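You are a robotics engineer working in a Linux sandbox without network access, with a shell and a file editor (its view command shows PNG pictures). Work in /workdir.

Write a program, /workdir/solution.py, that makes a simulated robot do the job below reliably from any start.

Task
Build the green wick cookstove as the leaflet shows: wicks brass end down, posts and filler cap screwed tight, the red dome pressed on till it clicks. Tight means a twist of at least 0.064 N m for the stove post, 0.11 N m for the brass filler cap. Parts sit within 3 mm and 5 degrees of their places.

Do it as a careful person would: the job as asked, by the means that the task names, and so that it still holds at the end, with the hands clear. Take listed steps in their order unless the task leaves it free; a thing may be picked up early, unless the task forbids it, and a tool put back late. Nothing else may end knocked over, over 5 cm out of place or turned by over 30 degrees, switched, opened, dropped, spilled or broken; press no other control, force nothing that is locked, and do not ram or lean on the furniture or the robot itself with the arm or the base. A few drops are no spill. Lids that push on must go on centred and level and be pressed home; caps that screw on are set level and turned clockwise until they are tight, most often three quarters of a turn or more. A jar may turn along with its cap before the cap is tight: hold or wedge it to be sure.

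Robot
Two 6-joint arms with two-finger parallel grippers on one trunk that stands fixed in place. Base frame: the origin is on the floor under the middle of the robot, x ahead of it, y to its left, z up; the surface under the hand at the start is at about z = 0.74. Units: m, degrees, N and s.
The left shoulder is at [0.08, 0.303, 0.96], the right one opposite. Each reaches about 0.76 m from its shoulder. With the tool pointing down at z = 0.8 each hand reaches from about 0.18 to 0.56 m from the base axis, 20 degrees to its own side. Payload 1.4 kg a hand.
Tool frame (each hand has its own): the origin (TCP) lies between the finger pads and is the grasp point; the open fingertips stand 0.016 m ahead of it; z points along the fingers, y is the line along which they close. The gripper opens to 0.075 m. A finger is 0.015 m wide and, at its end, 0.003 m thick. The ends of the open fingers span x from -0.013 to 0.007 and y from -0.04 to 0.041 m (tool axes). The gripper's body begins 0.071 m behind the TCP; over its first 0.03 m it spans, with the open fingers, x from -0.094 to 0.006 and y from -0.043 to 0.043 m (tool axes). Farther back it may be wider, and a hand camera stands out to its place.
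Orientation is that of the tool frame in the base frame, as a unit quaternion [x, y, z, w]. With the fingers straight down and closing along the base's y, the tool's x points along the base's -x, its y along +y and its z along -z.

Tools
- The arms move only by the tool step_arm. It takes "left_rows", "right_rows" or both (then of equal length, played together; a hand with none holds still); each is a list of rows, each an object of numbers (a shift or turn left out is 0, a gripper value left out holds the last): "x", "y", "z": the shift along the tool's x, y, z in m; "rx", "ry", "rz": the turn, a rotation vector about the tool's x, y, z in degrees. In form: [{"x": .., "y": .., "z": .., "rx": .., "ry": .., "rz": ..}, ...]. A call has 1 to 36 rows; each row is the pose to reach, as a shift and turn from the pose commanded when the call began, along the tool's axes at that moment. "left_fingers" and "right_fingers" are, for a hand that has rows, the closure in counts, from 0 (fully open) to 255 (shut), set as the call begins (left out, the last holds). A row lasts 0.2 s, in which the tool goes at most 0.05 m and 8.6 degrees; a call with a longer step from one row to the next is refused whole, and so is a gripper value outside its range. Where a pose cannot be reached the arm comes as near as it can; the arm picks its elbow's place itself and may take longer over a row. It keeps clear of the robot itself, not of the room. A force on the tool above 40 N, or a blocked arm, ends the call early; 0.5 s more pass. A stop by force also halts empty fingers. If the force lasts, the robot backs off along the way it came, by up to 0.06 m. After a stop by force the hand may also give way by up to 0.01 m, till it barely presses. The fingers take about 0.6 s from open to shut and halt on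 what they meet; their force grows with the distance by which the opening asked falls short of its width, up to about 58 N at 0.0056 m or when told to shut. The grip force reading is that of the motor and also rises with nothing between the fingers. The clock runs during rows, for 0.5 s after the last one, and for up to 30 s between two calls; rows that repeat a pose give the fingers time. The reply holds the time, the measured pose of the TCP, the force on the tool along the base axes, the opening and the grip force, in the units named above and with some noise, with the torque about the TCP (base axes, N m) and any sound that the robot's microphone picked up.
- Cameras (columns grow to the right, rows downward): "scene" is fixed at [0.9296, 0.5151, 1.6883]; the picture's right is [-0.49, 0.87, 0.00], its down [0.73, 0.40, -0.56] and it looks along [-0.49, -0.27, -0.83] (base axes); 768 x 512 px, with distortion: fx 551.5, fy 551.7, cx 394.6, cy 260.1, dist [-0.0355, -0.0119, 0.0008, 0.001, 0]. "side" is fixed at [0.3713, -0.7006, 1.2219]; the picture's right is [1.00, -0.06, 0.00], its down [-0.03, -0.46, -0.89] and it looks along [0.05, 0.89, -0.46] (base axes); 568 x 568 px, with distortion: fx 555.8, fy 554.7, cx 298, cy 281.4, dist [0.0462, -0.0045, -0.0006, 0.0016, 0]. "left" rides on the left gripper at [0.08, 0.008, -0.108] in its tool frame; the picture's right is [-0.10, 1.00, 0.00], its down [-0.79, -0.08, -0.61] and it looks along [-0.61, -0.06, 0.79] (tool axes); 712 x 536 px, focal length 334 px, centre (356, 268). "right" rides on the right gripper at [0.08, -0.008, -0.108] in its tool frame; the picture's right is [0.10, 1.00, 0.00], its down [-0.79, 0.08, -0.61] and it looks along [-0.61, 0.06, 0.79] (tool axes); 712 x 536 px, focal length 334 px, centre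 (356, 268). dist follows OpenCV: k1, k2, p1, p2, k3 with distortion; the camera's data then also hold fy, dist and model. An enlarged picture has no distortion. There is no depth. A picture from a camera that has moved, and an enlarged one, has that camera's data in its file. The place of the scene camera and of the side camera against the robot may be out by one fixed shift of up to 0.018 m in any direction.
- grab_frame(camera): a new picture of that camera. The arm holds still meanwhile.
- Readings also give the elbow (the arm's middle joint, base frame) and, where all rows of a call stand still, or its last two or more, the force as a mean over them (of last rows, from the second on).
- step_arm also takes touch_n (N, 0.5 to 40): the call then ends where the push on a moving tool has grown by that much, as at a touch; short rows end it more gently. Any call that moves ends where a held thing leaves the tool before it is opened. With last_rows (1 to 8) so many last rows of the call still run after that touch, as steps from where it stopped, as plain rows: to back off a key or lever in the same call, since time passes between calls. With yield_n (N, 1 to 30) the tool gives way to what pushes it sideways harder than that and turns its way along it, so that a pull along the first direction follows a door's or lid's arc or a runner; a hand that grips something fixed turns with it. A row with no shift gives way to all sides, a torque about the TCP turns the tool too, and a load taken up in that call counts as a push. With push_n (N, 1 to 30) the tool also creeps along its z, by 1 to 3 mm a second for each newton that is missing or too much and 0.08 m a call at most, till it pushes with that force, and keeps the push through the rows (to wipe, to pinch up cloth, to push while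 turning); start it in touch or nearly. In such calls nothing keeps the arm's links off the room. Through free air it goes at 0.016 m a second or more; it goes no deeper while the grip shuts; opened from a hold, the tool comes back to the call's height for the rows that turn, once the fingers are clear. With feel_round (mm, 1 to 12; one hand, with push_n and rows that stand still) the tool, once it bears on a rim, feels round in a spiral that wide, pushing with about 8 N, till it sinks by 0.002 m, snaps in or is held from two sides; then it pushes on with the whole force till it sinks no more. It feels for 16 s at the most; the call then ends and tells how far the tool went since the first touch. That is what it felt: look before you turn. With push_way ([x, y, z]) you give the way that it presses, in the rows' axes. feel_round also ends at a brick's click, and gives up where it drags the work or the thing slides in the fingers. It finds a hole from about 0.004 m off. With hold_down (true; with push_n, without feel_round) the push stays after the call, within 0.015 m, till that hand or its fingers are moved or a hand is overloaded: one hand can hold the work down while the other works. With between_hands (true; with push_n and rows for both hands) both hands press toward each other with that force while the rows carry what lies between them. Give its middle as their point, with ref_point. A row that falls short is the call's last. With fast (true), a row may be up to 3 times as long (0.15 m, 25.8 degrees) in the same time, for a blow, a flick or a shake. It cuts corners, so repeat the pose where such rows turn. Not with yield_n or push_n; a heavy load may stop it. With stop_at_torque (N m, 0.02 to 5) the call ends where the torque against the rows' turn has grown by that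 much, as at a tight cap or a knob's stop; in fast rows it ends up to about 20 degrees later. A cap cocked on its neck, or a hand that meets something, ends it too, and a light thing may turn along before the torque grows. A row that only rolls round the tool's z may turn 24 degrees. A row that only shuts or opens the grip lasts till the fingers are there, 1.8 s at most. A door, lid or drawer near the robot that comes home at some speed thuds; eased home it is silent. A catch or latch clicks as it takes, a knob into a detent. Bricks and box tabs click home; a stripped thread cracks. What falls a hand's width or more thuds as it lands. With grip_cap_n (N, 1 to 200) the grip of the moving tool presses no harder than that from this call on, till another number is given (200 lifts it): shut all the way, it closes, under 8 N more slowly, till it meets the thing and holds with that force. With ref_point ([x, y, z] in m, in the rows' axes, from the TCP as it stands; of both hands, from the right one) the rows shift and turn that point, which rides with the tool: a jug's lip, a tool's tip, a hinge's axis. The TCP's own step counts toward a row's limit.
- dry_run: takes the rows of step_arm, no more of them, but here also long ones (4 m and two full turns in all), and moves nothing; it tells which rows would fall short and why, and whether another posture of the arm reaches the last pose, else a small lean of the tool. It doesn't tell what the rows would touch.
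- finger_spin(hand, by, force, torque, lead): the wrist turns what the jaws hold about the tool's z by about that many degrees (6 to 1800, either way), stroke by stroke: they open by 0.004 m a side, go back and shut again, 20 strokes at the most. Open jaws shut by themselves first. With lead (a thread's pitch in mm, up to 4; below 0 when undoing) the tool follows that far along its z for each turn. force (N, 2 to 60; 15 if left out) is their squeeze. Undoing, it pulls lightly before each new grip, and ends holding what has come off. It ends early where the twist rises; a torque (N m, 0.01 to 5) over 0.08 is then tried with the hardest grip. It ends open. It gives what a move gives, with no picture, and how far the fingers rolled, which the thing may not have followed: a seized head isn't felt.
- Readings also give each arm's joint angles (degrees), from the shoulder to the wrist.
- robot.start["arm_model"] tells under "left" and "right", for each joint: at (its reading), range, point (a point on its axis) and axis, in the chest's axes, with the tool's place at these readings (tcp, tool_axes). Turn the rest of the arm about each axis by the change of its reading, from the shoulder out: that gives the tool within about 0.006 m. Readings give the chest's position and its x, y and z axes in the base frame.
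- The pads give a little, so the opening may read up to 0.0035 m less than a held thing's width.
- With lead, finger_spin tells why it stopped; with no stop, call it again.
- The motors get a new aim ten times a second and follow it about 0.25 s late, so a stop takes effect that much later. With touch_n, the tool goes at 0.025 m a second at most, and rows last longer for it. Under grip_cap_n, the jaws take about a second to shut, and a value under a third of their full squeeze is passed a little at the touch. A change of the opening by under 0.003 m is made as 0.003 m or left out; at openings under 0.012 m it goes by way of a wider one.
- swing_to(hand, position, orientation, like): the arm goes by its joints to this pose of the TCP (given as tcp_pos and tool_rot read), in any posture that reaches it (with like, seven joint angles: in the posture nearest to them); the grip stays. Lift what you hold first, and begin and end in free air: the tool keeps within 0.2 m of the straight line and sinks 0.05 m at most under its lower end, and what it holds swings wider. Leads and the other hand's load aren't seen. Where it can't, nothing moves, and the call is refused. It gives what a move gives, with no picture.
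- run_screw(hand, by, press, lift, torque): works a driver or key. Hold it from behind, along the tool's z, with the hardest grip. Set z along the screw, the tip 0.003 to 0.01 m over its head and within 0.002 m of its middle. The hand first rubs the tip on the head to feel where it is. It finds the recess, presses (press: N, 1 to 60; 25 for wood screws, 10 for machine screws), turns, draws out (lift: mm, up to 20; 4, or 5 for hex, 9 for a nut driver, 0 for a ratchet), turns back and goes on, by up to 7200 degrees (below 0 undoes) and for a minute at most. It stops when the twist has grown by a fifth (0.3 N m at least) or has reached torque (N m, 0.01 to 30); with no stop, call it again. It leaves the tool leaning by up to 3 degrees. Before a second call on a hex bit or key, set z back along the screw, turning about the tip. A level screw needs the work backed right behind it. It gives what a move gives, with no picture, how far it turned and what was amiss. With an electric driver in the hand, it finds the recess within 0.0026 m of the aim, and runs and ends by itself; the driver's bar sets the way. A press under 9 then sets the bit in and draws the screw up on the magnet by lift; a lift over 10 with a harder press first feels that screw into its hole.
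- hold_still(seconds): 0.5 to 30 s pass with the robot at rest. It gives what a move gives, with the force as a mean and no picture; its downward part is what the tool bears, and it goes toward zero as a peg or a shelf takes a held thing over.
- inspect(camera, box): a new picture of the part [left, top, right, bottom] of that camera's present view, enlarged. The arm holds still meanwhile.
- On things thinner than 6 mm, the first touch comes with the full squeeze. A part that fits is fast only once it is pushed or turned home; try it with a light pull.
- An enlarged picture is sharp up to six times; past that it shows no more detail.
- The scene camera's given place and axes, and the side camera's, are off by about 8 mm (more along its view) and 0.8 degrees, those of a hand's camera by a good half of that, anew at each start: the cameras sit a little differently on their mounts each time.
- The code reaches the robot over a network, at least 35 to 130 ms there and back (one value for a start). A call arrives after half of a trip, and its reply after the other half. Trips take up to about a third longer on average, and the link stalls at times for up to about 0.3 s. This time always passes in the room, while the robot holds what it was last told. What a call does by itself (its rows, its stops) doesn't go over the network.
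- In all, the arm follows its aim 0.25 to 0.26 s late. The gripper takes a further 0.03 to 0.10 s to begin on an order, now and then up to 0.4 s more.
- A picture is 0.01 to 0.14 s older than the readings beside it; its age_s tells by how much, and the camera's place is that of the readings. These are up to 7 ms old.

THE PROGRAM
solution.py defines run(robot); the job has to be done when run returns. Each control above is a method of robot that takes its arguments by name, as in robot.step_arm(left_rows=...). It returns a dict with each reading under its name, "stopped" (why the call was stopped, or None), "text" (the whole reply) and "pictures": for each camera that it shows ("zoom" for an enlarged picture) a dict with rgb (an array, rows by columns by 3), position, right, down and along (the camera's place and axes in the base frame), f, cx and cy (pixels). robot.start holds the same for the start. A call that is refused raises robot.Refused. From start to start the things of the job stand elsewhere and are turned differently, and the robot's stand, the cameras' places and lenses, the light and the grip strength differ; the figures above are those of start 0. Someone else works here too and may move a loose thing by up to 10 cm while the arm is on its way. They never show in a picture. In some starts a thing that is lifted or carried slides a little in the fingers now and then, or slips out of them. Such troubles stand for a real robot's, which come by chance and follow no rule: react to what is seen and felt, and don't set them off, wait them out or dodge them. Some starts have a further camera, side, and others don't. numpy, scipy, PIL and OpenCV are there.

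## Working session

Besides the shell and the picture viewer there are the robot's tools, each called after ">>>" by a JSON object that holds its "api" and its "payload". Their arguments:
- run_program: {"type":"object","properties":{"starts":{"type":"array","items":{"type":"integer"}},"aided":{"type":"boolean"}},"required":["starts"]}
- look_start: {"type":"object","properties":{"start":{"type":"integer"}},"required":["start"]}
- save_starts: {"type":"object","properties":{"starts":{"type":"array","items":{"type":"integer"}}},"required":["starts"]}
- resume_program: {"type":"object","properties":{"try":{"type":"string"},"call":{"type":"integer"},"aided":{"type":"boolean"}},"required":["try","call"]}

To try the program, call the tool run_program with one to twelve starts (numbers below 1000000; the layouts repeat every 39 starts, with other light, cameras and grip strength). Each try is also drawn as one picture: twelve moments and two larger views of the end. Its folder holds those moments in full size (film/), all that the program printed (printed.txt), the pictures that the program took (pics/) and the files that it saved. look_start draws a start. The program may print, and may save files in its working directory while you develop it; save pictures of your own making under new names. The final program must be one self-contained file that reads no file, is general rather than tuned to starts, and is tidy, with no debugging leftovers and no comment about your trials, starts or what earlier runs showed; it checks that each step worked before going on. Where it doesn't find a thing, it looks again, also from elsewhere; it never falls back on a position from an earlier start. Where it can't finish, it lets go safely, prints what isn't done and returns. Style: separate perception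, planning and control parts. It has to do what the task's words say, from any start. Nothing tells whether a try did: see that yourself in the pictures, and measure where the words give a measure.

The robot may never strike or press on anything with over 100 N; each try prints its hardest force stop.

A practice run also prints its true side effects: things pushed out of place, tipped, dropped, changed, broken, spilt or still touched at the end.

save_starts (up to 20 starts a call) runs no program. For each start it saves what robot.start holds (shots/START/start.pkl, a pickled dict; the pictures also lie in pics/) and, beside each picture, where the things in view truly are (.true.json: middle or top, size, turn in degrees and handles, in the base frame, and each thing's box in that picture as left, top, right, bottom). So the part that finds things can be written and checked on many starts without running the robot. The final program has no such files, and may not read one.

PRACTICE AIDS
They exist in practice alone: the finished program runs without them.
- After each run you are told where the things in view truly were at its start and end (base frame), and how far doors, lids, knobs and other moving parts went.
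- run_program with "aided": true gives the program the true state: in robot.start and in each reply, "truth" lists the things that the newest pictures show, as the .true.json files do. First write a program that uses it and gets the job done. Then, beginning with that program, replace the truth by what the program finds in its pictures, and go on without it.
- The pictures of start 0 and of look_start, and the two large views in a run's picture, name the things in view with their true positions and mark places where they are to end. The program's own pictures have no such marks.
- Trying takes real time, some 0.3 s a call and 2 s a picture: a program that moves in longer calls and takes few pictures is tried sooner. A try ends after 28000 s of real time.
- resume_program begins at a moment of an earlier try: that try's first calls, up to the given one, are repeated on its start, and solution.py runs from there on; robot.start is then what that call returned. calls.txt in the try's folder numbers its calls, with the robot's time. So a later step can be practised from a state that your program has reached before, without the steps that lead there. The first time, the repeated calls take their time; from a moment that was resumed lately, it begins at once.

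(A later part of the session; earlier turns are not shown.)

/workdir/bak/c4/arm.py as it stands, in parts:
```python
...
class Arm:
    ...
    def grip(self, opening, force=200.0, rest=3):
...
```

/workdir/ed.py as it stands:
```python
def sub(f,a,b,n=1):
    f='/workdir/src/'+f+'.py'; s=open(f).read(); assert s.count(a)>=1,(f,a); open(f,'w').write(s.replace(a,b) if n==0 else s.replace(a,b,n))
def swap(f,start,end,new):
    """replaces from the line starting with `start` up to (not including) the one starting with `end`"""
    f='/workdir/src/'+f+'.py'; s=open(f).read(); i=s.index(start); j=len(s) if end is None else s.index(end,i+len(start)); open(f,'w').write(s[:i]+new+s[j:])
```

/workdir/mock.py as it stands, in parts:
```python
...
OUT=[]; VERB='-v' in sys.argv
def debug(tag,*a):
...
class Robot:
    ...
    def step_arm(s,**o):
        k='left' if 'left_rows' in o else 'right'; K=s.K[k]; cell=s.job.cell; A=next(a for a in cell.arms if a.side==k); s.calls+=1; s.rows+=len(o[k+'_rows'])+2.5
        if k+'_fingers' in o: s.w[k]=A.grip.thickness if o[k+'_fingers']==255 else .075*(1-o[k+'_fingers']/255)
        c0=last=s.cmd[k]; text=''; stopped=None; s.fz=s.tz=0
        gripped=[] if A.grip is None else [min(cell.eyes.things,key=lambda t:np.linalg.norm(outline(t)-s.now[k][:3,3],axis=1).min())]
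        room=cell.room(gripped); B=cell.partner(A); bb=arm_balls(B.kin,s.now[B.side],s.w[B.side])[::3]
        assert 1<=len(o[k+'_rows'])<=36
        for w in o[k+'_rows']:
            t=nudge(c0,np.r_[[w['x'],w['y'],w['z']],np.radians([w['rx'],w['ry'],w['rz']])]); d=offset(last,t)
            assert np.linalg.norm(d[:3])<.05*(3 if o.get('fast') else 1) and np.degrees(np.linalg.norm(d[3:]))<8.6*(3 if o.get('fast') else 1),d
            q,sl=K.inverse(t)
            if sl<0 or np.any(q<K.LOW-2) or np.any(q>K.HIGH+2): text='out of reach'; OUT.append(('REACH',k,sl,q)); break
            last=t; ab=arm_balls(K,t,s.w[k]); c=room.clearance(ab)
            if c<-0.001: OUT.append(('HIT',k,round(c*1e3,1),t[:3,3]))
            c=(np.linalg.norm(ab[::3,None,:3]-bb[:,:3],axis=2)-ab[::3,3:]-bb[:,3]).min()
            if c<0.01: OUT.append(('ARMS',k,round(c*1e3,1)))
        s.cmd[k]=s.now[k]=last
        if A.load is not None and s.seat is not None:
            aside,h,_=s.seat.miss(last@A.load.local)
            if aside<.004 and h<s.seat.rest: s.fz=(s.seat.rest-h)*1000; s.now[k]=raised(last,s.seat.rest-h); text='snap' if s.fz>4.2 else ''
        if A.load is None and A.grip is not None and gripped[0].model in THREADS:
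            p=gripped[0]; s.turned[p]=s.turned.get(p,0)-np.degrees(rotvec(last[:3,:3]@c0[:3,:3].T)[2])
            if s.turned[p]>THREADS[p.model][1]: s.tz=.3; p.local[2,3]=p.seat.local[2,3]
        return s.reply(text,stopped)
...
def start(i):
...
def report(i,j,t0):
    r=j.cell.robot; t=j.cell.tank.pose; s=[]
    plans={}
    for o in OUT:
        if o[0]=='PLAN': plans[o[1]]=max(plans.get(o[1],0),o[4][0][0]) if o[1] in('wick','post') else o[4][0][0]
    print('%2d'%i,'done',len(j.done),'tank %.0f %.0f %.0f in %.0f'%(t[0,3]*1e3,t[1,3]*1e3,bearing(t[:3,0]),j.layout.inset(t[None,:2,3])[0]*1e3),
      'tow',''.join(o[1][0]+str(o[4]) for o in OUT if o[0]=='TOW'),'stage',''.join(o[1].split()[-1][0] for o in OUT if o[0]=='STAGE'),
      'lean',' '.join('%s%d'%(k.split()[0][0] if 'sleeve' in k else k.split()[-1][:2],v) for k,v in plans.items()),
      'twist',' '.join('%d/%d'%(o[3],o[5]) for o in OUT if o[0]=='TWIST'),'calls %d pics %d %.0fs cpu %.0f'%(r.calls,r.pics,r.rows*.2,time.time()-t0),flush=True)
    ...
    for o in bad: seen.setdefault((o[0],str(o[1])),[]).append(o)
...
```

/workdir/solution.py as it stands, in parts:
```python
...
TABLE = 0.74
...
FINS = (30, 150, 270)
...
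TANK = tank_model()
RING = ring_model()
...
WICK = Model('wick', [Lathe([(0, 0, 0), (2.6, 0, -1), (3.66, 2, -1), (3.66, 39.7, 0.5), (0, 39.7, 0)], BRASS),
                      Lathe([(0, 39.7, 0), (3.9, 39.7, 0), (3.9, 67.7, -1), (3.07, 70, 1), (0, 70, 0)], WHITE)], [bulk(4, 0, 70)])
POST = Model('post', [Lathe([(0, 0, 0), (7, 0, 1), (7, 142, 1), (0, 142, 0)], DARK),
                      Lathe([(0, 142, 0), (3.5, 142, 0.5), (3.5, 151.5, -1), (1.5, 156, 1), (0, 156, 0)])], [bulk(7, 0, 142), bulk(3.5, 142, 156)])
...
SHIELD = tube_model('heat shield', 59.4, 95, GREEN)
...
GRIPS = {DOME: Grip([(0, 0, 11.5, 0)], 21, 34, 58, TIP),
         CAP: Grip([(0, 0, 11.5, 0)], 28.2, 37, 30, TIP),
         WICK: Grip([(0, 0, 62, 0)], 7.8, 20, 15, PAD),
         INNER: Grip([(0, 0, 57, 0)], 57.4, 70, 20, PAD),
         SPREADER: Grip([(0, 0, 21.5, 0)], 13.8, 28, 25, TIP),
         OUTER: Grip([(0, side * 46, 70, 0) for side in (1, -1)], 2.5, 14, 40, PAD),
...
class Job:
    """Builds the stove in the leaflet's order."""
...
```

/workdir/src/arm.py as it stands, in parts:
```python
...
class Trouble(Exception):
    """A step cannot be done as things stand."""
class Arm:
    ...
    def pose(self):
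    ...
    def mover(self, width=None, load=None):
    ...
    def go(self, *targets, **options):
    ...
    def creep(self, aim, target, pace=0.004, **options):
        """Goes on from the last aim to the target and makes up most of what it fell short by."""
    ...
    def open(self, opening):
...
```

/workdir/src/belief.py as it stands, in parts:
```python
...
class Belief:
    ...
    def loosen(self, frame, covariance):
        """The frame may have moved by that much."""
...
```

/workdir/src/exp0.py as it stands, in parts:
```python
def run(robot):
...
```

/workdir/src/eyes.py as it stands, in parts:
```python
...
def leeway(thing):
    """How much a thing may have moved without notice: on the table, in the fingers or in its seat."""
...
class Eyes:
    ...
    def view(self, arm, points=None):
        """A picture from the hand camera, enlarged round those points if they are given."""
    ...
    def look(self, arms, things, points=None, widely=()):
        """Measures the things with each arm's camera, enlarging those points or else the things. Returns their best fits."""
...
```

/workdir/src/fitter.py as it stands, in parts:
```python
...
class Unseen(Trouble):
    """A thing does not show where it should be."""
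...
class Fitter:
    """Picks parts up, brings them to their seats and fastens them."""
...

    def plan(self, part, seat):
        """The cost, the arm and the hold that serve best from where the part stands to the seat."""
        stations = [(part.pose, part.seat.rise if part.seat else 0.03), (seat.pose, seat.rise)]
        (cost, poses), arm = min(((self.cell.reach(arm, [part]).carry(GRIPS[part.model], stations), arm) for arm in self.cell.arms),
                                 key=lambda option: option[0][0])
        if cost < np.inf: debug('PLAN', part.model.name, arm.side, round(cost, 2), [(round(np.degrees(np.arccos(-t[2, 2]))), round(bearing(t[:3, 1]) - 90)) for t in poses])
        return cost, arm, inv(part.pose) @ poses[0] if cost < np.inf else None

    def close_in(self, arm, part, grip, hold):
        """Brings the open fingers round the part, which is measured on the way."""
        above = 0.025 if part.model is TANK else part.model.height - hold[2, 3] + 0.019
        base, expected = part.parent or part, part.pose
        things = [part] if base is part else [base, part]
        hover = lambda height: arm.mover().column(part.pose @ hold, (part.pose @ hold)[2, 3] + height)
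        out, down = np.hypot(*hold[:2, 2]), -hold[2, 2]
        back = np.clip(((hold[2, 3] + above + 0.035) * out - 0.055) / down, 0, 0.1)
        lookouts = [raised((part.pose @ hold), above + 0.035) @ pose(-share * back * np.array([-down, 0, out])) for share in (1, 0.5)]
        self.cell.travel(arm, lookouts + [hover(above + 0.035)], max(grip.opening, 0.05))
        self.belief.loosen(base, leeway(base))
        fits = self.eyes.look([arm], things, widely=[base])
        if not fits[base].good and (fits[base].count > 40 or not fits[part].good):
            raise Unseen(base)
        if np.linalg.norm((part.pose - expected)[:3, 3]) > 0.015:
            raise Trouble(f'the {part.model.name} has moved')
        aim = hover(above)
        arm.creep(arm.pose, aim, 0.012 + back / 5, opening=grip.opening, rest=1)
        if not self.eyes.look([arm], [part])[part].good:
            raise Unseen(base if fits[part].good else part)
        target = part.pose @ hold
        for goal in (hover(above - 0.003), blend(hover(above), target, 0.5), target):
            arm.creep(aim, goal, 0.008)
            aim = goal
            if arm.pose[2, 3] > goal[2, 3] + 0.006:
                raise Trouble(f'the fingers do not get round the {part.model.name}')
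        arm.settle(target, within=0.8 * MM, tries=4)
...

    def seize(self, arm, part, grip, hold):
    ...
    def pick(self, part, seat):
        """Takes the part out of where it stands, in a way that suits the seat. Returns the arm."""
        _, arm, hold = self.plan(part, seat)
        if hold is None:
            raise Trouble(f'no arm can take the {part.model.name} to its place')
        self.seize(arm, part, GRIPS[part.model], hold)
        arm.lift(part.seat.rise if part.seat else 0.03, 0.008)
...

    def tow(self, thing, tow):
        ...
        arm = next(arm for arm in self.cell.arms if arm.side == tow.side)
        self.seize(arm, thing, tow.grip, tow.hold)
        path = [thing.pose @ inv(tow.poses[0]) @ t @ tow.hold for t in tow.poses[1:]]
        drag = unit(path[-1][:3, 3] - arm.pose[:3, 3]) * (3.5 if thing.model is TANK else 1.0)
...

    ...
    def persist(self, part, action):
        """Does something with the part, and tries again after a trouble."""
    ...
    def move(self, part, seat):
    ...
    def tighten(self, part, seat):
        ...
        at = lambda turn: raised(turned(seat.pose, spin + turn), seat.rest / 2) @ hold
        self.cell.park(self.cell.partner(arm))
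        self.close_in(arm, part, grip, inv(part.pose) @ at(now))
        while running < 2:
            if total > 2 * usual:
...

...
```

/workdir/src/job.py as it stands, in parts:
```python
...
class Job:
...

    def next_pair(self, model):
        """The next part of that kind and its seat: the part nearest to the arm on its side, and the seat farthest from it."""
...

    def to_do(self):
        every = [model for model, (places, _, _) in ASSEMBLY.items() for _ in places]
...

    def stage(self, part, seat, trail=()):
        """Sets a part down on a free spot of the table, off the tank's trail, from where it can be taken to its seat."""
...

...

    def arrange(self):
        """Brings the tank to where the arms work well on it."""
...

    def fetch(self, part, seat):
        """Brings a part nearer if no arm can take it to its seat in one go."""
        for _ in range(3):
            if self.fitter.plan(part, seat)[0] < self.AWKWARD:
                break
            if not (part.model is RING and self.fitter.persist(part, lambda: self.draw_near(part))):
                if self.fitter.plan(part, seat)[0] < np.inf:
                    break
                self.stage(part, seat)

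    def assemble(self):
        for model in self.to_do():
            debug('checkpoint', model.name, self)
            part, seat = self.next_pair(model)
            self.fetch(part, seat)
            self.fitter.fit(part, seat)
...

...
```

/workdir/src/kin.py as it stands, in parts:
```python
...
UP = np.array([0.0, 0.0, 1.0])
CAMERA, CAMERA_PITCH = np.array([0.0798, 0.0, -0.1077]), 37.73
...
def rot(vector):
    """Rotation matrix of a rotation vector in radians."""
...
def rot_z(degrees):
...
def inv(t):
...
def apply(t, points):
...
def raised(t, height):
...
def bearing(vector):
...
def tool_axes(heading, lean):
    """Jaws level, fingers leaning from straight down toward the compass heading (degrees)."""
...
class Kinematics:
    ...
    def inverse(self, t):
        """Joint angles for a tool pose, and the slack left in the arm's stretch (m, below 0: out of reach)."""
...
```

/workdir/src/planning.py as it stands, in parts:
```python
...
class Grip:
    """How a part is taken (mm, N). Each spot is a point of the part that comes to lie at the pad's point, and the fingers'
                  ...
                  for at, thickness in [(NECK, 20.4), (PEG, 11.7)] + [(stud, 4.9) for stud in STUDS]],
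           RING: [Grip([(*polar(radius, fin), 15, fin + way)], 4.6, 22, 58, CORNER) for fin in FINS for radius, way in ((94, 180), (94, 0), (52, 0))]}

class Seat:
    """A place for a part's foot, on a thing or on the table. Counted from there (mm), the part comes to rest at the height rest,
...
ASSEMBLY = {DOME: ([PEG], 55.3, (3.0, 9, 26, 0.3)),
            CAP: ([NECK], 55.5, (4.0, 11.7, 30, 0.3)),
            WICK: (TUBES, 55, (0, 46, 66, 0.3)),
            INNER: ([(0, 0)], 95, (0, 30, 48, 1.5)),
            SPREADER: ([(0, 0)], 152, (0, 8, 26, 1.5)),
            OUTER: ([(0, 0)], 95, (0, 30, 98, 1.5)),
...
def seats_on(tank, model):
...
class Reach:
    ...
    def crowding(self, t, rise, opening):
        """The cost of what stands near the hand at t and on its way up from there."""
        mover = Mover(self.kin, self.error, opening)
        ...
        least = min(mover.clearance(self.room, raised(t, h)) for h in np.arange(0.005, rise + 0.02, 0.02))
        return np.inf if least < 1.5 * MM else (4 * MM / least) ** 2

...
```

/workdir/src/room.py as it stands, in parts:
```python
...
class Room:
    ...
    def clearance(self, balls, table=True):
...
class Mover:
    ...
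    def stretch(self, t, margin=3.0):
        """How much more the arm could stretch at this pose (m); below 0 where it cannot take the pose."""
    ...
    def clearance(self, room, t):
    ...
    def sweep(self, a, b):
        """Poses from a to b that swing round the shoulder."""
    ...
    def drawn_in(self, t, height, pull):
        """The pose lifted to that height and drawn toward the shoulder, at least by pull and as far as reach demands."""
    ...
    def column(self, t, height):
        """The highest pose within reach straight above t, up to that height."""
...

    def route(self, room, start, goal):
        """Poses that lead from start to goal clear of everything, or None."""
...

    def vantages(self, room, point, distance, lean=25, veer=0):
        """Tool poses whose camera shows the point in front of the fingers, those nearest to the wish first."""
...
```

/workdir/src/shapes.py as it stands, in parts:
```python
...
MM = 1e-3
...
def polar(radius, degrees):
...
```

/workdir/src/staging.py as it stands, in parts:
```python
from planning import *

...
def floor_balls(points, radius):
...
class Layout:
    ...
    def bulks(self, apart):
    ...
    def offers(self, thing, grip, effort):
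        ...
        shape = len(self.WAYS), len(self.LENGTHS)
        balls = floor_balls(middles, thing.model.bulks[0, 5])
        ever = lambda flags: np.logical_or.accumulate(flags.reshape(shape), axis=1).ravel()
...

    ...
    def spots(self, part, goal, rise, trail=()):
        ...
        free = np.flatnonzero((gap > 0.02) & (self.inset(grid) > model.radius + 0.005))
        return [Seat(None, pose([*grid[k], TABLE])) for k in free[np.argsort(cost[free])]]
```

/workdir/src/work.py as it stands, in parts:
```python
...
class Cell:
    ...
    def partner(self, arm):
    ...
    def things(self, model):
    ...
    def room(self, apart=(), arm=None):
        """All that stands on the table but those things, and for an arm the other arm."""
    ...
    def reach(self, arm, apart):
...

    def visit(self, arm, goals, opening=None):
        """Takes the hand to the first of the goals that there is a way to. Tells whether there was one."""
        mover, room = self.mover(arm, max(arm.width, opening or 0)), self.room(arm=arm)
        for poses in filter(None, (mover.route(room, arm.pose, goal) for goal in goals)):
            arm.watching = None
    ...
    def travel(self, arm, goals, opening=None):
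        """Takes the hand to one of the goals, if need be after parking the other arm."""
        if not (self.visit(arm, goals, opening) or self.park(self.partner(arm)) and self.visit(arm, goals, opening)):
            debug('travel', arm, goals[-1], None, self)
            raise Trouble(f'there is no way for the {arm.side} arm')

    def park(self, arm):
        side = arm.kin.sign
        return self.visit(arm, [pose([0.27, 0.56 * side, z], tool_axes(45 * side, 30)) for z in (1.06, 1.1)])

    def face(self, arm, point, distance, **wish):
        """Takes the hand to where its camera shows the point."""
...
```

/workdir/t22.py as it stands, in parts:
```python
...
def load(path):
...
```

```bash
cd /workdir && python - <<'E'
from ed import *
sub('planning',"RING: [Grip([(*polar(radius, fin), 15, fin + way)], 4.6, 22, 58, CORNER) for fin in FINS for radius, way in ((94, 180), (94, 0), (52, 0))]}",
"RING: [Grip([(*polar(94, fin), 15, fin + way)], 4.6, 26, 58, CORNER) for fin in FINS for way in (0, 156, 168, 180, 192, 204)]}")
sub('planning','''        """The cost of what stands near the hand at t and on its way up from there."""''','''        """The cost of what stands near the hand at t and on its way up from there, and of what blocks its camera's view."""''')
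sub('planning',"        return np.inf if least < 1.5 * MM else (4 * MM / least) ** 2","""        sightline = np.c_[np.linspace(apply(t, CAMERA) + 0.015 * UP, t[:3, 3], 12)[:-3], np.zeros(9)]
        return np.inf if least < 1.5 * MM else (4 * MM / least) ** 2 + 1.5 * (self.room.clearance(sightline) < 0.004)""")
sub('staging',"        balls = floor_balls(middles, thing.model.bulks[0, 5])","        balls = floor_balls(middles, thing.model.bulks[0, 5] + 0.015 * (thing.model is RING))")
sub('fitter','''    def plan(self, part, seat):
        """The cost, the arm and the hold that serve best from where the part stands to the seat."""
        stations = [(part.pose, part.seat.rise if part.seat else 0.03), (seat.pose, seat.rise)]''','''    def plan(self, part, seat, origin=None):
        """The cost, the arm and the hold that serve best to take a part to the seat, from another seat or from where it stands."""
        origin = origin or Seat(None, part.pose, rise=part.seat.rise / MM if part.seat else 30)
        stations = [(origin.pose, origin.rise), (seat.pose, seat.rise)]''')
sub('fitter',"return cost, arm, inv(part.pose) @ poses[0] if","return cost, arm, inv(origin.pose) @ poses[0] if")
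sub('fitter',"""        if cost < np.inf: debug('PLAN', part.model.name, arm.side, round(cost, 2), [(round(np.degrees(np.arccos(-t[2, 2]))), round(bearing(t[:3, 1]) - 90)) for t in poses])
""","")
sub('fitter',"""        _, arm, hold = self.plan(part, seat)
        if hold is None:
            raise Trouble(f'no arm can take the {part.model.name} to its place')
""","""        cost, arm, hold = self.plan(part, seat)
        if cost == np.inf:
            raise Trouble(f'no arm can take the {part.model.name} to its place')
        debug('PLAN', part.model.name, arm.side, round(cost, 2), round(np.degrees(np.arccos(-hold[2, 2]))), round(bearing((part.pose @ hold)[:3, 1]) - 90))
""")
sub('fitter',"""        self.seize(arm, thing, tow.grip, tow.hold)
""","""        self.cell.park(self.cell.partner(arm))
        self.seize(arm, thing, tow.grip, tow.hold)
""")
sub('work',"""        side = arm.kin.sign
        return self.visit(arm, [pose([0.27, 0.56 * side, z], tool_axes(45 * side, 30)) for z in (1.06, 1.1)])""",
"""        goals = [pose([0.27, 0.56 * arm.kin.sign, z], tool_axes(45 * arm.kin.sign, 30)) for z in (1.06, 1.1)]
        return np.linalg.norm((arm.pose - goals[0])[:3, 3]) < 0.05 or self.visit(arm, goals)""")
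swap('job',"    def next_pair(","    def to_do(",'''    def free_seats(self, model):
        taken = [part.seat.local for part in self.cell.things(model) if part.parent is self.cell.tank]
        return [seat for seat in seats_on(self.cell.tank, model) if not any(np.allclose(seat.local, local) for local in taken)]

    def next_pair(self, model):
        """The next part of that kind and its seat: the part nearest to the arm on its side, and the seat farthest from it."""
        parts = [part for part in self.cell.things(model) if part not in self.done]
        shoulder = min((arm.kin.base for arm in self.cell.arms), key=lambda base: np.linalg.norm(base - parts[0].pose[:3, 3]))
        away = lambda frame: np.linalg.norm((frame.pose[:3, 3] - shoulder)[:2])
        return min(parts, key=away), max(self.free_seats(model), key=away)

''')
swap('job',"    def stage(self","    def arrange(",'''    def stopover(self, part, spots, onward=lambda spot: 0.0):
        """The best of the spots to set a part down at, counting the onward cost from there, or None."""
        best = np.inf, None
        for spot in spots:
            if best[0] > 1.5:
                best = min(best, (self.fitter.plan(part, spot)[0] + onward(spot), spot), key=lambda option: option[0])
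        return best[1]

    def clear_away(self, part, trail):
        """Moves a small part off the tank's trail."""
        seat = seats_on(self.cell.tank, part.model)[0]
        spot = self.stopover(part, self.layout.spots(part, trail[-1] @ seat.local, seat.rise, trail))
        if spot is None:
            raise Trouble(f'there is no room for the {part.model.name}')
        debug('STAGE', part.model.name, spot.pose[:2, 3])
        self.fitter.move(part, spot)

    def draw_near(self, thing):
        """Tows the thing once, if that helps, or first clears a small part out of its way. Tells whether there was anything to do."""
        tow = self.layout.tow(thing, lambda apart: {arm.side: self.cell.reach(arm, apart) for arm in self.cell.arms})
        if tow is not None and tow.swept:
            self.clear_away(tow.swept[0], tow.poses)
        elif tow is not None:
            debug('TOW', thing.model.name, tow.side, np.round(tow.grip.spots[0][:2]), round(np.degrees(np.arccos(-tow.hold[2, 2]))), [(t[:2, 3], round(bearing(t[:3, 0]))) for t in (tow.poses[0], tow.poses[-1])])
            self.fitter.tow(thing, tow)
        return tow is not None

''')
swap('job',"    def fetch(self","    def assemble(",'''    def fetch(self, part, seat):
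        """Brings a part nearer if it is awkward to take to its seat in one go. A post stops over on another stud."""
        direct = self.fitter.plan(part, seat)[0]
        for _ in range(3):
            if part.model is RING and direct > self.AWKWARD and self.fitter.persist(part, lambda: self.draw_near(part)):
                direct = self.fitter.plan(part, seat)[0]
        if direct > self.AWKWARD and part.model is not WICK:
            onward = lambda spot: self.fitter.plan(part, seat, spot)[0]
            spots = self.free_seats(POST) if part.model is POST else self.layout.spots(part, seat.pose, seat.rise)
            spot = self.stopover(part, spots, onward)
            if spot is not None and onward(spot) < direct - 1.5:
                debug('STAGE', part.model.name, spot.pose[:2, 3])
                self.fitter.move(part, spot)

''')
sub('staging',"for k in free[np.argsort(cost[free])]]","for k in free[np.argsort(cost[free])][:24:3]]")
s=open('mock.py').read()
s=s.replace("plans[o[1]]=max(plans.get(o[1],0),o[4][0][0]) if o[1] in('wick','post') else o[4][0][0]","plans[o[1]]=max(plans.get(o[1],0),o[4]) if o[1]=='wick' else (plans[o[1]]+'/' if o[1] in plans else '')+o[2][0].upper()+str(o[4])").replace("'%s%d'%(k.split()","'%s%s'%(k.split()")
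open('mock.py','w').write(s)
E
cat > mockall.sh <<'E'
export OMP_NUM_THREADS=1 OPENBLAS_NUM_THREADS=1
echo "$@" | tr ' ' '\n' | xargs -P2 -I{} sh -c 'python mock.py {} > /tmp/mk_{}.txt 2>&1'
for i in "$@"; do sed 's/Not done.*//' /tmp/mk_$i.txt | tail -8; done
E
sh mockall.sh 31 18 7 22 21 34 14 16 8 15
```

```text
Stopped because there is no way for the left arm. 
31 done 13 tank 518 156 -84 in 82 tow t47 stage ssp lean spL16/L20 doR40 caL20 wi20 iL36 oL68/L24 poR32/L32 twist 29/120 calls 435 pics 161 560s cpu 39
      5 x TROUBLE there is no way for the left arm
Stopped because the filler cap does not get tight. 
18 done 1 tank 445 70 148 in 113 tow t15 stage sdc lean spL16 doR24/R24 caL16/L8 twist 14/70 14/70 14/70 14/70 14/70 14/70 calls 691 pics 191 1084s cpu 24
      5 x TROUBLE the filler cap does not get tight
Stopped because there is no way for the left arm. 
 7 done 13 tank 473 111 -91 in 102 tow t23 stage sdcp lean spL20/L20 doR16/R24 caR20/R24 wi20 iL16 oL20 poR20/L24 twist 29/120 calls 442 pics 170 552s cpu 34
      5 x TROUBLE there is no way for the left arm
22 done 18 tank 475 108 -145 in 95 tow t35p27 stage ssp lean spL16/L16 doR20 caL20 wi20 iL20 oL72/L20 poR24/L16/R32/R24 shL24 riR32 twist 29/120 14/120 24/100 14/120 calls 717 pics 251 1046s cpu 42
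21 done 18 tank 518 138 -107 in 92 tow t23p51 stage ssps lean spL24/L24 doR32 caL24 wi24 iL20 oL48/L32 poR28/L16/L40/R28 shL48/L32 riL40 twist 29/120 14/120 34/55 14/120 calls 793 pics 269 1112s cpu 49
Stopped because the outer sleeve is not where it should be. 
34 done 12 tank 482 229 -101 in 106 tow t19 stage ss lean spL20/L20 doR40 caL28 wi20 iL20 oL64/L64/L64/L64/L64/L64 twist 29/120 calls 358 pics 137 467s cpu 31
      5 x TROUBLE the outer sleeve is not where it should be
14 done 18 tank 518 217 -173 in 94 tow t43t23p27 stage sdsr lean spL24/L24 doL16/R32 caL24 wi20 iL16 oL52/L20 poL36/L28/L24 shL44 riR32/L36 twist 29/110 29/120 14/120 14/120 calls 768 pics 261 1126s cpu 48
Stopped because there is no way for the left arm. 
16 done 14 tank 533 149 -115 in 94 tow t23 stage sdpp lean spL20/L20 doL24/R32 caL16 wi24 iL20 oL44 poR32/L20/R32/L36 twist 29/120 14/120 calls 540 pics 191 730s cpu 49
      5 x TROUBLE there is no way for the left arm
 8 done 18 tank 514 149 -142 in 87 tow t31p23 stage sdcss lean spL16/L20 doL20/L24 caL20/L20 wi20 iL24 oL48/L24 poL44/L36/L28 shL52/L28 riR44 twist 29/120 14/120 34/100 14/120 calls 776 pics 269 1136s cpu 52
15 done 18 tank 417 45 -176 in 140 tow t19 stage dc lean doL16/L24 caR16/L24 wi20 iL16 spL16 oL28 poL32/R20/R16 shL24 riR16 twist 29/120 14/120 14/120 14/120 calls 669 pics 239 982s cpu 42
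```

```bash
cd /workdir && cat > dbg.py <<'E'
from mock import *
def until(i,tag='travel',n=1):
    """runs the mock till the n-th debug of that tag"""
    j=start(i); c=[0]
    class Stop(Exception): pass
    def hook(t,*a):
        debug0(t,*a)
        if t==tag and (t!='travel' or a[2] is None):
            c[0]+=1
            if c[0]>=n: raise Stop(a)
    S.debug=hook
    try: j.run()
    except Stop as e: return j,e.args[0]
    finally: S.debug=debug0
debug0=S.debug
E
cat > t39.py <<'E'
from dbg import *
j,(arm,goal,_,cell)=until(7)
m=cell.mover(arm,.05); room=cell.room(arm=arm)
print(arm.side,arm.load,arm.pose[:3,3],goal[:3,3],'lean',np.degrees(np.arccos(-goal[2,2])),'stretch',m.stretch(arm.pose),m.stretch(goal),m.stretch(goal,0),'clear',m.clearance(room,arm.pose),m.clearance(room,goal),arm.kin.inverse(goal))
print([ (o.pose[:3,3]) for o in cell.things(POST)],cell.partner(arm).pose[:3,3], [o for o in OUT if o[0]=='PLAN'][-3:])
E
python t39.py
```

```text
left <sol.Thing object at 0x7f003410b1d0> [0.428 0.035 0.928] [0.561 0.11  0.95 ] lean 24.00000000000002 stretch 0.08787131805204051 0.004460911052906358 0.004460911052906358 clear 0.013462088976063429 0.019598359343373242 (array([-20.801,  56.212,  28.84 ,  70.948,  -0.001,  -0.002]), np.float64(0.004460911052906358))
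[array([ 0.442, -0.122,  0.748]), array([ 0.447, -0.168,  0.748]), array([0.428, 0.035, 0.828])] [ 0.27 -0.56  1.06] [('PLAN', 'outer sleeve', 'left', np.float64(0.5), 20, 18), ('PLAN', 'post', 'right', np.float64(0.19), 20, 16), ('PLAN', 'post', 'left', np.float64(0.41), 24, -31)]
```

```bash
cd /workdir && python - <<'E'
from ed import *
swap('room',"    def route(self, room","    def vantages(",'''    def through(self, stops):
        return [t for a, b in zip(stops, stops[1:]) if not np.allclose(a, b) for t in self.sweep(a, b)] or stops[-1:]

    def detour(self, start, goal, free):
        """Grows trees of random moves from both ends till a free move joins them. Returns the poses on that way, or None."""
        random, trees = np.random.default_rng(0), ([[start]], [[goal]])
        for k in range(900):
            near, far = trees[k % 2], trees[1 - k % 2]
            path = near[random.integers(len(near))]
            shift, (turn, nod) = random.normal([0, 0, 0.015], 0.04), random.normal(0, [14, 0.12])
            t = pose(path[-1][:3, 3] + shift, rot_z(turn) @ path[-1][:3, :3] @ rot([0, nod, 0]))
            if free(self.sweep(path[-1], t)):
                near.append(path + [t])
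                other = min(far, key=lambda p: np.linalg.norm((p[-1] - t)[:3, 3]))
                if free(self.sweep(t, other[-1])):
                    rest, stops = (near[-1] + other[::-1])[::-1 if k % 2 else 1][1:], [start]
                    while rest:
                        far = next((i for i in range(len(rest) - 1, 0, -1) if free(self.sweep(stops[-1], rest[i]))), 0)
                        stops, rest = stops + [rest[far]], rest[far + 1:]
                    return self.through(stops)
        return None

    def route(self, room, start, goal, wander=False):
        """Poses that lead from start to goal clear of everything, or None: up, across and down, or else by any detour."""
        ends = [(t[:3, 3], self.clearance(room, t)) for t in (start, goal)]
        if ends[1][1] <= 0 or self.stretch(goal, 0) <= 0:
            return None

        def free(poses, gap=0.008):
            needed = lambda t: min(gap, *(least - 0.001 + 0.1 * np.linalg.norm(t[:3, 3] - at) for at, least in ends))
            return all(self.stretch(t, 0) > 0 for t in poses) and all(self.clearance(room, t) >= needed(t) for t in poses)

        if wander:
            return self.detour(start, goal, free)
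        heights = min(start[2, 3], goal[2, 3]) + np.arange(0, 0.32, 0.03)
        if np.linalg.norm((goal - start)[:2, 3]) > 0.06:
            cruise = TABLE + self.CRUISE + (0 if self.load is None else -np.min(self.load[:, :3] @ goal[2, :3]))
            heights = sorted(heights, key=lambda h: h - cruise if h > cruise else 1 + cruise - h)
        for gap, pull, height in itertools.product((0.015, 0.007), (0.0, 0.06, 0.14), heights):
            poses = self.through([start, self.column(start, height), self.drawn_in(start, height, pull),
                                  self.drawn_in(goal, height, pull), self.column(goal, height), goal])
            if free(poses, gap):
                return poses
        return None

''')
sub('work',"def visit(self, arm, goals, opening=None):","def visit(self, arm, goals, opening=None, wander=False):")
sub('work',"mover.route(room, arm.pose, goal) for","mover.route(room, arm.pose, goal, wander) for")
sub('work',"""        if not (self.visit(arm, goals, opening) or self.park(self.partner(arm)) and self.visit(arm, goals, opening)):
""","""        if not (self.visit(arm, goals, opening) or self.park(self.partner(arm)) and self.visit(arm, goals, opening)
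                or self.visit(arm, goals, opening, wander=True)):
""")
sub('work',"< 0.05 or self.visit(arm, goals)","< 0.05 or self.visit(arm, goals) or self.visit(arm, goals[:1], wander=True)")
swap('fitter',"    def close_in(self","        target = part.pose @ hold\n",'''    def close_in(self, arm, part, grip, hold):
        """Brings the open fingers round the part, which is measured on the way."""
        above = 0.025 if part.model is TANK else part.model.height - hold[2, 3] + 0.019
        base, expected = part.parent or part, part.pose
        things = [part] if base is part else [base, part]
        hover = lambda height: arm.mover().column(part.pose @ hold, (part.pose @ hold)[2, 3] + height)
        out, down = np.hypot(*hold[:2, 2]), -hold[2, 2]
        back = np.clip(((hold[2, 3] + above + 0.035) * out - 0.055) / down, 0, 0.1)
        lookouts = [raised((part.pose @ hold), above + 0.035) @ pose(-share * back * np.array([-down, 0, out])) for share in (1, 0.5)]
        self.cell.travel(arm, lookouts + [hover(above + 0.035)], max(grip.opening, 0.05))
        self.belief.loosen(base, leeway(base))
        fits = self.eyes.look([arm], things, widely=[base])
        if not fits[base].good and fits[base].count < 40 and self.cell.face(arm, apply(part.pose, part.model.middle), 0.22):
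            fits = self.eyes.look([arm], things, widely=[base])
        if not fits[base].good and (fits[base].count > 40 or not fits[part].good):
            raise Unseen(base)
        if np.linalg.norm((part.pose - expected)[:3, 3]) > 0.015:
            raise Trouble(f'the {part.model.name} has moved')
        aim = hover(above)
        if np.linalg.norm((aim - arm.pose)[:2, 3]) > 0.04:
            self.cell.travel(arm, [hover(above + 0.01), hover(above + 0.03)], grip.opening)
        arm.creep(arm.pose, aim, 0.012, opening=grip.opening, rest=1)
        fit = self.eyes.look([arm], [part])[part]
        if not fit.good and (fit.count > 25 or not fits[part].good):
            raise Unseen(base if fits[part].good else part)
''')
s=open('mock.py').read()
s=s.replace("[min(cell.eyes.things,key=","[min([t for t in cell.eyes.things if A.grip in [GRIPS.get(t.model)]+HITCHES.get(t.model,[])],key=")
open('mock.py','w').write(s)
E
sh mockall.sh 31 18 7 34 16 0
```

```text
Stopped because no arm can take the pot ring to its place. 
31 done 17 tank 518 156 -84 in 82 tow t47p43p27 stage sspp lean spL16/L20 doR40 caL20 wi20 iL36 oL68/L24 poR32/L32/R32/L20/R32 shL36 twist 29/120 34/100 14/120 14/120 calls 763 pics 253 1094s cpu 47
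      5 x TROUBLE no arm can take the pot ring to its place
18 done 18 tank 445 70 148 in 113 tow t15 stage sdc lean spL16/L16 doR24/R24 caL16/L8 wi20 iL16 oL24 poL36/L24/R16 shL24 riR28 twist 14/70 29/120 14/120 14/120 calls 709 pics 252 1027s cpu 39
 7 done 18 tank 473 111 -91 in 102 tow t23p35 stage sdcpr lean spL20/L20 doR16/R24 caR20/R24 wi20 iL16 oL20 poR20/L24/L40/R20 shL28 riR20/L40 twist 29/120 29/120 14/120 14/120 calls 752 pics 268 1076s cpu 42
34 done 18 tank 482 229 -101 in 106 tow t19p51p15 stage ss lean spL20/L20 doR40 caL28 wi20 iL20 oL64/L20 poL28/L24/L16 shL28 riL28 twist 29/120 14/120 19/120 14/120 calls 710 pics 244 1054s cpu 46
16 done 18 tank 533 149 -115 in 94 tow t23p31 stage sdppr lean spL20/L20 doL24/R32 caL16 wi24 iL20 oL44 poR32/L20/R32/L36/R32 shL36 riR44/L36 twist 29/120 14/120 34/55 14/120 calls 838 pics 276 1163s cpu 52
 0 done 18 tank 426 69 -65 in 143 tow t23 stage dc lean doR16/R24 caL16/L24 wi20 iL16 spL16 oL24 poL28/L20/R16 shL24 riR20 twist 29/120 14/120 14/120 14/120 calls 671 pics 239 980s cpu 38
```

```bash
cd /workdir && cat > src/exp20.py <<'E'
def test(robot):
    global ASSEMBLY_ALL
    job = Job(robot)
    job.to_do = None
    del job.to_do
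    Job.to_do = lambda self: [POST, POST, POST, SHIELD, RING][len(self.done):]
    Fitter.tighten = lambda *a: None
    ASSEMBLY[RING] = ([(0, 0)], 199.9, ASSEMBLY[RING][2])
    job.run()
E
python build.py devrec exp0 exp20
```

```text
2254 solution.py
```

>>> {"api": "run_program", "payload": {"starts": [0,21], "aided": true}}

```text
start 0: the program ran to its end; ended at 344 s after 266 calls; force stops 0; side effects: none; picture: runs/027_start0/film.png
truly, at the start (base frame, m): green stove tank middle [0.509, 0.112, 0.792], turned -79.0 degrees; stove wick middle [0.33, 0.43, 0.783], turned -95.0 degrees; stove wick middle [0.327, 0.395, 0.783], turned -95.0 degrees; stove wick middle [0.324, 0.359, 0.783], turned -95.0 degrees; stove wick middle [0.32, 0.323, 0.783], turned -95.0 degrees; stove wick middle [0.37, 0.427, 0.783], turned -95.0 degrees; stove wick middle [0.367, 0.391, 0.783], turned -95.0 degrees; stove wick middle [0.364, 0.355, 0.783], turned -95.0 degrees; stove wick middle [0.36, 0.319, 0.783], turned -95.0 degrees; inner burner sleeve middle [0.35, 0.645, 0.772], turned -65.0 degrees; outer burner sleeve middle [0.496, 0.637, 0.78], turned 54.0 degrees; green heat shield middle [0.583, 0.427, 0.787], turned -147.0 degrees; flame spreader middle [0.315, 0.193, 0.754], turned -15.0 degrees; black pot ring middle [0.633, -0.182, 0.752], turned -89.0 degrees; stove post middle [0.316, -0.103, 0.826], turned -85.0 degrees; stove post middle [0.32, -0.147, 0.826], turned -85.0 degrees
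truly, at the end (base frame, m): green stove tank middle [0.426, 0.065, 0.792], turned -65.0 degrees; stove wick middle [0.33, 0.43, 0.783], turned -95.0 degrees; stove wick middle [0.327, 0.395, 0.783], turned -95.0 degrees; stove wick middle [0.324, 0.359, 0.783], turned -95.0 degrees; stove wick middle [0.32, 0.323, 0.783], turned -95.0 degrees; stove wick middle [0.37, 0.427, 0.783], turned -95.0 degrees; stove wick middle [0.367, 0.391, 0.783], turned -95.0 degrees; stove wick middle [0.364, 0.355, 0.783], turned -95.0 degrees; stove wick middle [0.36, 0.319, 0.783], turned -95.0 degrees; inner burner sleeve middle [0.35, 0.645, 0.772], turned -65.0 degrees; outer burner sleeve middle [0.496, 0.637, 0.78], turned 54.0 degrees; green heat shield middle [0.427, 0.065, 0.882], turned 180.0 degrees; flame spreader middle [0.315, 0.193, 0.754], turned -15.0 degrees; black pot ring middle [0.428, 0.065, 0.953], turned -64.0 degrees; stove post middle [0.419, -0.023, 0.876], turned -85.0 degrees; stove post middle [0.354, 0.115, 0.876], turned -55.0 degrees

start 21: the program ran to its end; ended at 758 s after 625 calls; force stops 0; side effects: none; picture: runs/027_start21/film.png
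truly, at the start (base frame, m): green stove tank middle [0.635, 0.1, 0.792], turned -90.0 degrees; stove wick middle [0.511, 0.395, 0.783], turned -85.0 degrees; stove wick middle [0.514, 0.359, 0.783], turned -85.0 degrees; stove wick middle [0.517, 0.323, 0.783], turned -85.0 degrees; stove wick middle [0.52, 0.287, 0.783], turned -85.0 degrees; stove wick middle [0.551, 0.398, 0.783], turned -85.0 degrees; stove wick middle [0.554, 0.362, 0.783], turned -85.0 degrees; stove wick middle [0.557, 0.326, 0.783], turned -85.0 degrees; stove wick middle [0.56, 0.29, 0.783], turned -85.0 degrees; inner burner sleeve middle [0.491, 0.521, 0.772], turned 60.0 degrees; outer burner sleeve middle [0.708, 0.456, 0.78], turned 164.0 degrees; green heat shield middle [0.732, 0.3, 0.787], turned -5.0 degrees; flame spreader middle [0.47, 0.107, 0.754], turned -87.0 degrees; black pot ring middle [0.773, -0.151, 0.752], turned 7.0 degrees; stove post middle [0.466, -0.102, 0.826], turned -94.0 degrees; stove post middle [0.463, -0.147, 0.826], turned -94.0 degrees
truly, at the end (base frame, m): green stove tank middle [0.512, 0.134, 0.792], turned -138.0 degrees; stove wick middle [0.511, 0.395, 0.783], turned -85.0 degrees; stove wick middle [0.514, 0.359, 0.783], turned -85.0 degrees; stove wick middle [0.517, 0.323, 0.783], turned -85.0 degrees; stove wick middle [0.52, 0.287, 0.783], turned -85.0 degrees; stove wick middle [0.551, 0.398, 0.783], turned -85.0 degrees; stove wick middle [0.554, 0.362, 0.783], turned -85.0 degrees; stove wick middle [0.557, 0.326, 0.783], turned -85.0 degrees; stove wick middle [0.56, 0.29, 0.783], turned -85.0 degrees; inner burner sleeve middle [0.491, 0.521, 0.772], turned 60.0 degrees; outer burner sleeve middle [0.708, 0.456, 0.78], turned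 164.0 degrees; green heat shield middle [0.511, 0.133, 0.882], turned -39.0 degrees; flame spreader middle [0.593, 0.478, 0.754], turned -47.0 degrees; black pot ring middle [0.51, 0.135, 0.953], turned 102.0 degrees; stove post middle [0.425, 0.116, 0.876], turned -69.0 degrees; stove post middle [0.57, 0.069, 0.876], turned -88.0 degrees
```

```bash
cd /workdir && cat runs/027_start0/printed.txt runs/027_start21/printed.txt | head -20; grep -E "PLAN|SEATED|TROUBLE|WIDE|TWIST|STOPPED|FOUND|NO R|TOW|towed|STAGE|held|truth" runs/027_start0/dev.txt | cut -c1-230; echo;  grep -E "PLAN|SEATED|TROUBLE|WIDE|TWIST|STOPPED|FOUND|NO R|TOW|towed|STAGE|held|truth" runs/027_start21/dev.txt | cut -c1-230
```

```text
[31 39 110] STAGE red dome [ 0.45 -0.14]
[31 39 110] PLAN red dome right 0.65 16 50
[41 40 154] held [ 0.23  0.43  0.05 -0.02  0.13 -0.03]
[58 41 194] SEATED red dome True [ 0.45 -0.72  0.36]
[58 43 196] STAGE filler cap [0.49 0.3 ]
[58 43 196] PLAN filler cap left 0.38 16 -40
[68 44 217] held [-0.05  0.    1.15 -0.02 -1.02  0.25]
[84 44 249] SEATED filler cap True [0.52 0.02 0.53]
[84 46 251] TOW tank right [  0. -92.] 23 [(array([0.51, 0.11]), -79), (array([0.42, 0.06]), -65)]
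[95 47 277] towed w20.4 F [ 4.8  2.4 -0.7] T [-0.02  0.11 -0.03] [ 5.11  4.67 -0.93  1.3  -1.2  -0.95]  
[100 53 294] FOUND AGAIN tank [427.1   61.14] [427.37  63.57]
[100 53 294] TOWED [ 1.63  8.01  0.    0.    0.   -0.98] [0.43 0.06] -66
[100 56 297] PLAN post left 0.87 32 -65
[115 56 338] held [ 3.27  2.12 -1.11  0.63 -0.85  0.02]
[134 59 376] SEATED post True [ 0.31 -0.28  0.08]
[134 59 376] truth [('green stove tank', [0.427, 0.065, 0.792], -65.0, 0), ('stove post', [0.316, -0.103, 0.826], -85.0, 0), ('stove post', [0.32, -0.147, 0.826], -85.0, 0)]
[134 59 377] PLAN post right 0.25 24 24
[145 60 398] held [-0.47  3.34 -0.99  1.18  0.23  0.27]
[167 62 452] SEATED post True [ 0.49 -1.19  0.08]
[167 62 452] truth [('green stove tank', [0.426, 0.065, 0.792], -65.0, 0), ('stove post', [0.316, -0.103, 0.826], -85.0, 0), ('stove post', [0.354, 0.115, 0.876], -55.0, 0)]
[167 62 452] PLAN post right 0.04 16 34
[177 62 477] held [0.69 2.25 1.34 2.02 0.27 0.37]
[197 64 518] SEATED post True [ 0.94 -1.39  2.04]
[197 64 518] truth [('green stove tank', [0.426, 0.065, 0.792], -65.0, 0), ('stove post', [0.419, -0.023, 0.876], -85.0, 0), ('stove post', [0.354, 0.115, 0.876], -55.0, 0)]
[197 65 519] PLAN heat shield left 0.29 24 20
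[208 66 545] held [ 5.45  2.43 -0.06 -0.14  0.3   4.72]
[232 69 604] SEATED heat shield True [ 1.28 -0.44  0.17]
[232 69 604] truth [('green stove tank', [0.426, 0.065, 0.792], -65.0, 0), ('green heat shield', [0.427, 0.065, 0.882], 180.0, 0)]
[232 69 604] PLAN pot ring right 0.49 20 1
[242 70 622] held [ 0.21  0.03 -0.26 -0.09 -0.14  0.14]
[264 75 687] SEATED pot ring True [ 1.35 -0.73  0.13]
[264 75 687] truth [('green stove tank', [0.426, 0.065, 0.792], -65.0, 0), ('black pot ring', [0.428, 0.065, 0.953], -64.0, 0)]

[30 39 106] STAGE flame spreader [0.59 0.48]
[30 39 106] PLAN flame spreader left 0.31 24 -20
[43 40 158] held [-0.35  0.1   0.54  0.03 -0.02  0.08]
[62 41 209] SEATED flame spreader True [0.36 0.19 0.89]
[62 42 211] TOW tank left [ 76. -44.] 35 [(array([0.64, 0.1 ]), -90), (array([0.52, 0.12]), -148)]
[74 43 248] towed w4.9 F [ 5.  -2.8 -1.3] T [-0.18  0.2   0.01] [ 2.7  -2.72 -0.65 -0.82 -0.73  0.68]  
[79 44 260] FOUND AGAIN tank [517.69 133.11] [520.36 117.22]
[79 44 260] TOWED [-8.35 -9.93  0.    0.    0.   10.05] [0.52 0.13] -138
[79 48 264] STAGE post [0.43 0.11]
[79 48 264] PLAN post right 0.73 28 16
[90 49 293] held [-0.3   2.58  0.49  1.36  0.27  0.3 ]
[116 51 355] SEATED post True [0.31 0.51 0.1 ]
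[116 52 355] PLAN post left 0.08 20 -28
[127 52 382] held [-0.53 -0.18 -0.78  0.05  0.07  0.16]
[149 54 431] SEATED post True [ 0.44 -0.31  0.07]
[149 54 431] truth [('green stove tank', [0.512, 0.135, 0.792], -138.0, 0), ('stove post', [0.466, -0.102, 0.826], -94.0, 0), ('stove post', [0.463, -0.147, 0.826], -94.0, 0)]
[149 56 432] PLAN post left 2.13 40 -34
[164 56 472] held [-0.14  0.98  2.25  0.58 -0.13  0.08]
[184 58 522] SEATED post True [ 0.36 -0.13  0.01]
[184 58 522] truth [('green stove tank', [0.512, 0.134, 0.792], -138.0, 0), ('stove post', [0.466, -0.102, 0.826], -94.0, 0), ('stove post', [0.57, 0.069, 0.876], -88.0, 0)]
[184 59 523] PLAN post right 0.6 28 26
[195 59 547] held [-0.6  -0.02  1.86  0.37  0.67  0.08]
[245 63 673] SEATED post True [ 0.35 -0.04  0.04]
[245 63 673] truth [('green stove tank', [0.512, 0.134, 0.792], -138.0, 0), ('stove post', [0.425, 0.116, 0.876], -69.0, 0), ('stove post', [0.57, 0.069, 0.876], -88.0, 0)]
[245 70 679] STAGE heat shield [0.67 0.32]
[245 70 680] PLAN heat shield left 3.44 48 20
[259 73 720] held [ 4.37  2.47  0.09 -0.05  0.59  4.58]
[280 74 764] SEATED heat shield True [0.67 0.13 0.47]
[280 74 764] PLAN heat shield left 1.34 36 -10
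[290 75 791] TROUBLE the fingers missed the heat shield
[293 75 798] PLAN heat shield left 1.33 36 -10
[304 75 816] TROUBLE the fingers missed the heat shield
[307 76 823] PLAN heat shield left 1.46 36 -20
[321 76 842] TROUBLE the fingers missed the heat shield
[324 76 847] PLAN heat shield left 1.6 36 -20
[341 77 877] held [ 4.76 -3.83 -2.62 -1.33  0.09 -2.92]
[418 88 1065] TROUBLE the heat shield does not go into its place
[485 97 1212] SEATED heat shield True [ 1.4  -1.63  0.27]
[485 97 1212] truth [('green stove tank', [0.512, 0.134, 0.792], -138.0, 0), ('green heat shield', [0.511, 0.133, 0.882], -39.0, 0)]
[485 99 1214] TOW pot ring right [-81.  47.] 43 [(array([ 0.77, -0.16]), 7), (array([ 0.72, -0.2 ]), 46)]
[501 100 1250] towed w4.6 F [ 3.6 -0.1 -0.4] T [ 0.09 -0.17 -0.02] [ 0.81  1.61 -2.2  -0.35 -0.34 -0.54]  
[507 100 1262] FOUND AGAIN pot ring [ 700.   -155.63] [ 718.14 -188.46]
[507 100 1262] TOWED [17.24 42.06  0.    0.    0.   24.08] [ 0.7  -0.16] 70
[507 101 1263] STAGE red dome [ 0.53 -0.04]
[507 101 1263] PLAN red dome right 0.49 20 20
[517 101 1283] held [ 0.07  0.15  1.08  0.23  0.3  -0.18]
[533 102 1321] SEATED red dome True [0.91 0.03 0.33]
[533 102 1322] TOW pot ring right [-81.  47.] 27 [(array([ 0.7 , -0.16]), 70), (array([ 0.63, -0.16]), 46)]
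[537 103 1334] TROUBLE the pot ring is not where it should be
[542 103 1345] FOUND AGAIN pot ring [ 715.65 -225.21] [ 700.   -155.63]
[542 104 1345] TOW pot ring right [-81.  47.] 27 [(array([ 0.72, -0.23]), 72), (array([ 0.64, -0.16]), 9)]
[553 104 1378] towed w4.6 F [-2.1 -1.1  0.7] T [-0.22 -0.13  0.07] [ 4.14 -1.16  0.91 -0.61 -0.53  0.27]  
[558 105 1392] FOUND AGAIN pot ring [ 625.51 -191.84] [ 643.63 -153.62]
[558 105 1392] TOWED [-18.53 -32.86   0.     0.     0.    96.13] [ 0.63 -0.19] 105
[558 106 1393] STAGE pot ring [ 0.65 -0.14]
[558 106 1393] PLAN pot ring right 4.03 48 15
[568 106 1418] held [ 0.08 -0.23  0.68  0.13 -0.17 -0.13]
[588 108 1473] SEATED pot ring True [0.79 0.09 0.34]
[588 108 1473] PLAN pot ring right 4.78 44 -30
[600 109 1502] held [-0.52 -0.37  0.67 -0.06 -0.17  0.03]
[623 115 1570] SEATED pot ring True [ 1.01 -0.02  0.04]
[623 115 1570] truth [('green stove tank', [0.512, 0.134, 0.792], -138.0, 0), ('black pot ring', [0.51, 0.135, 0.953], 102.0, 0)]
```

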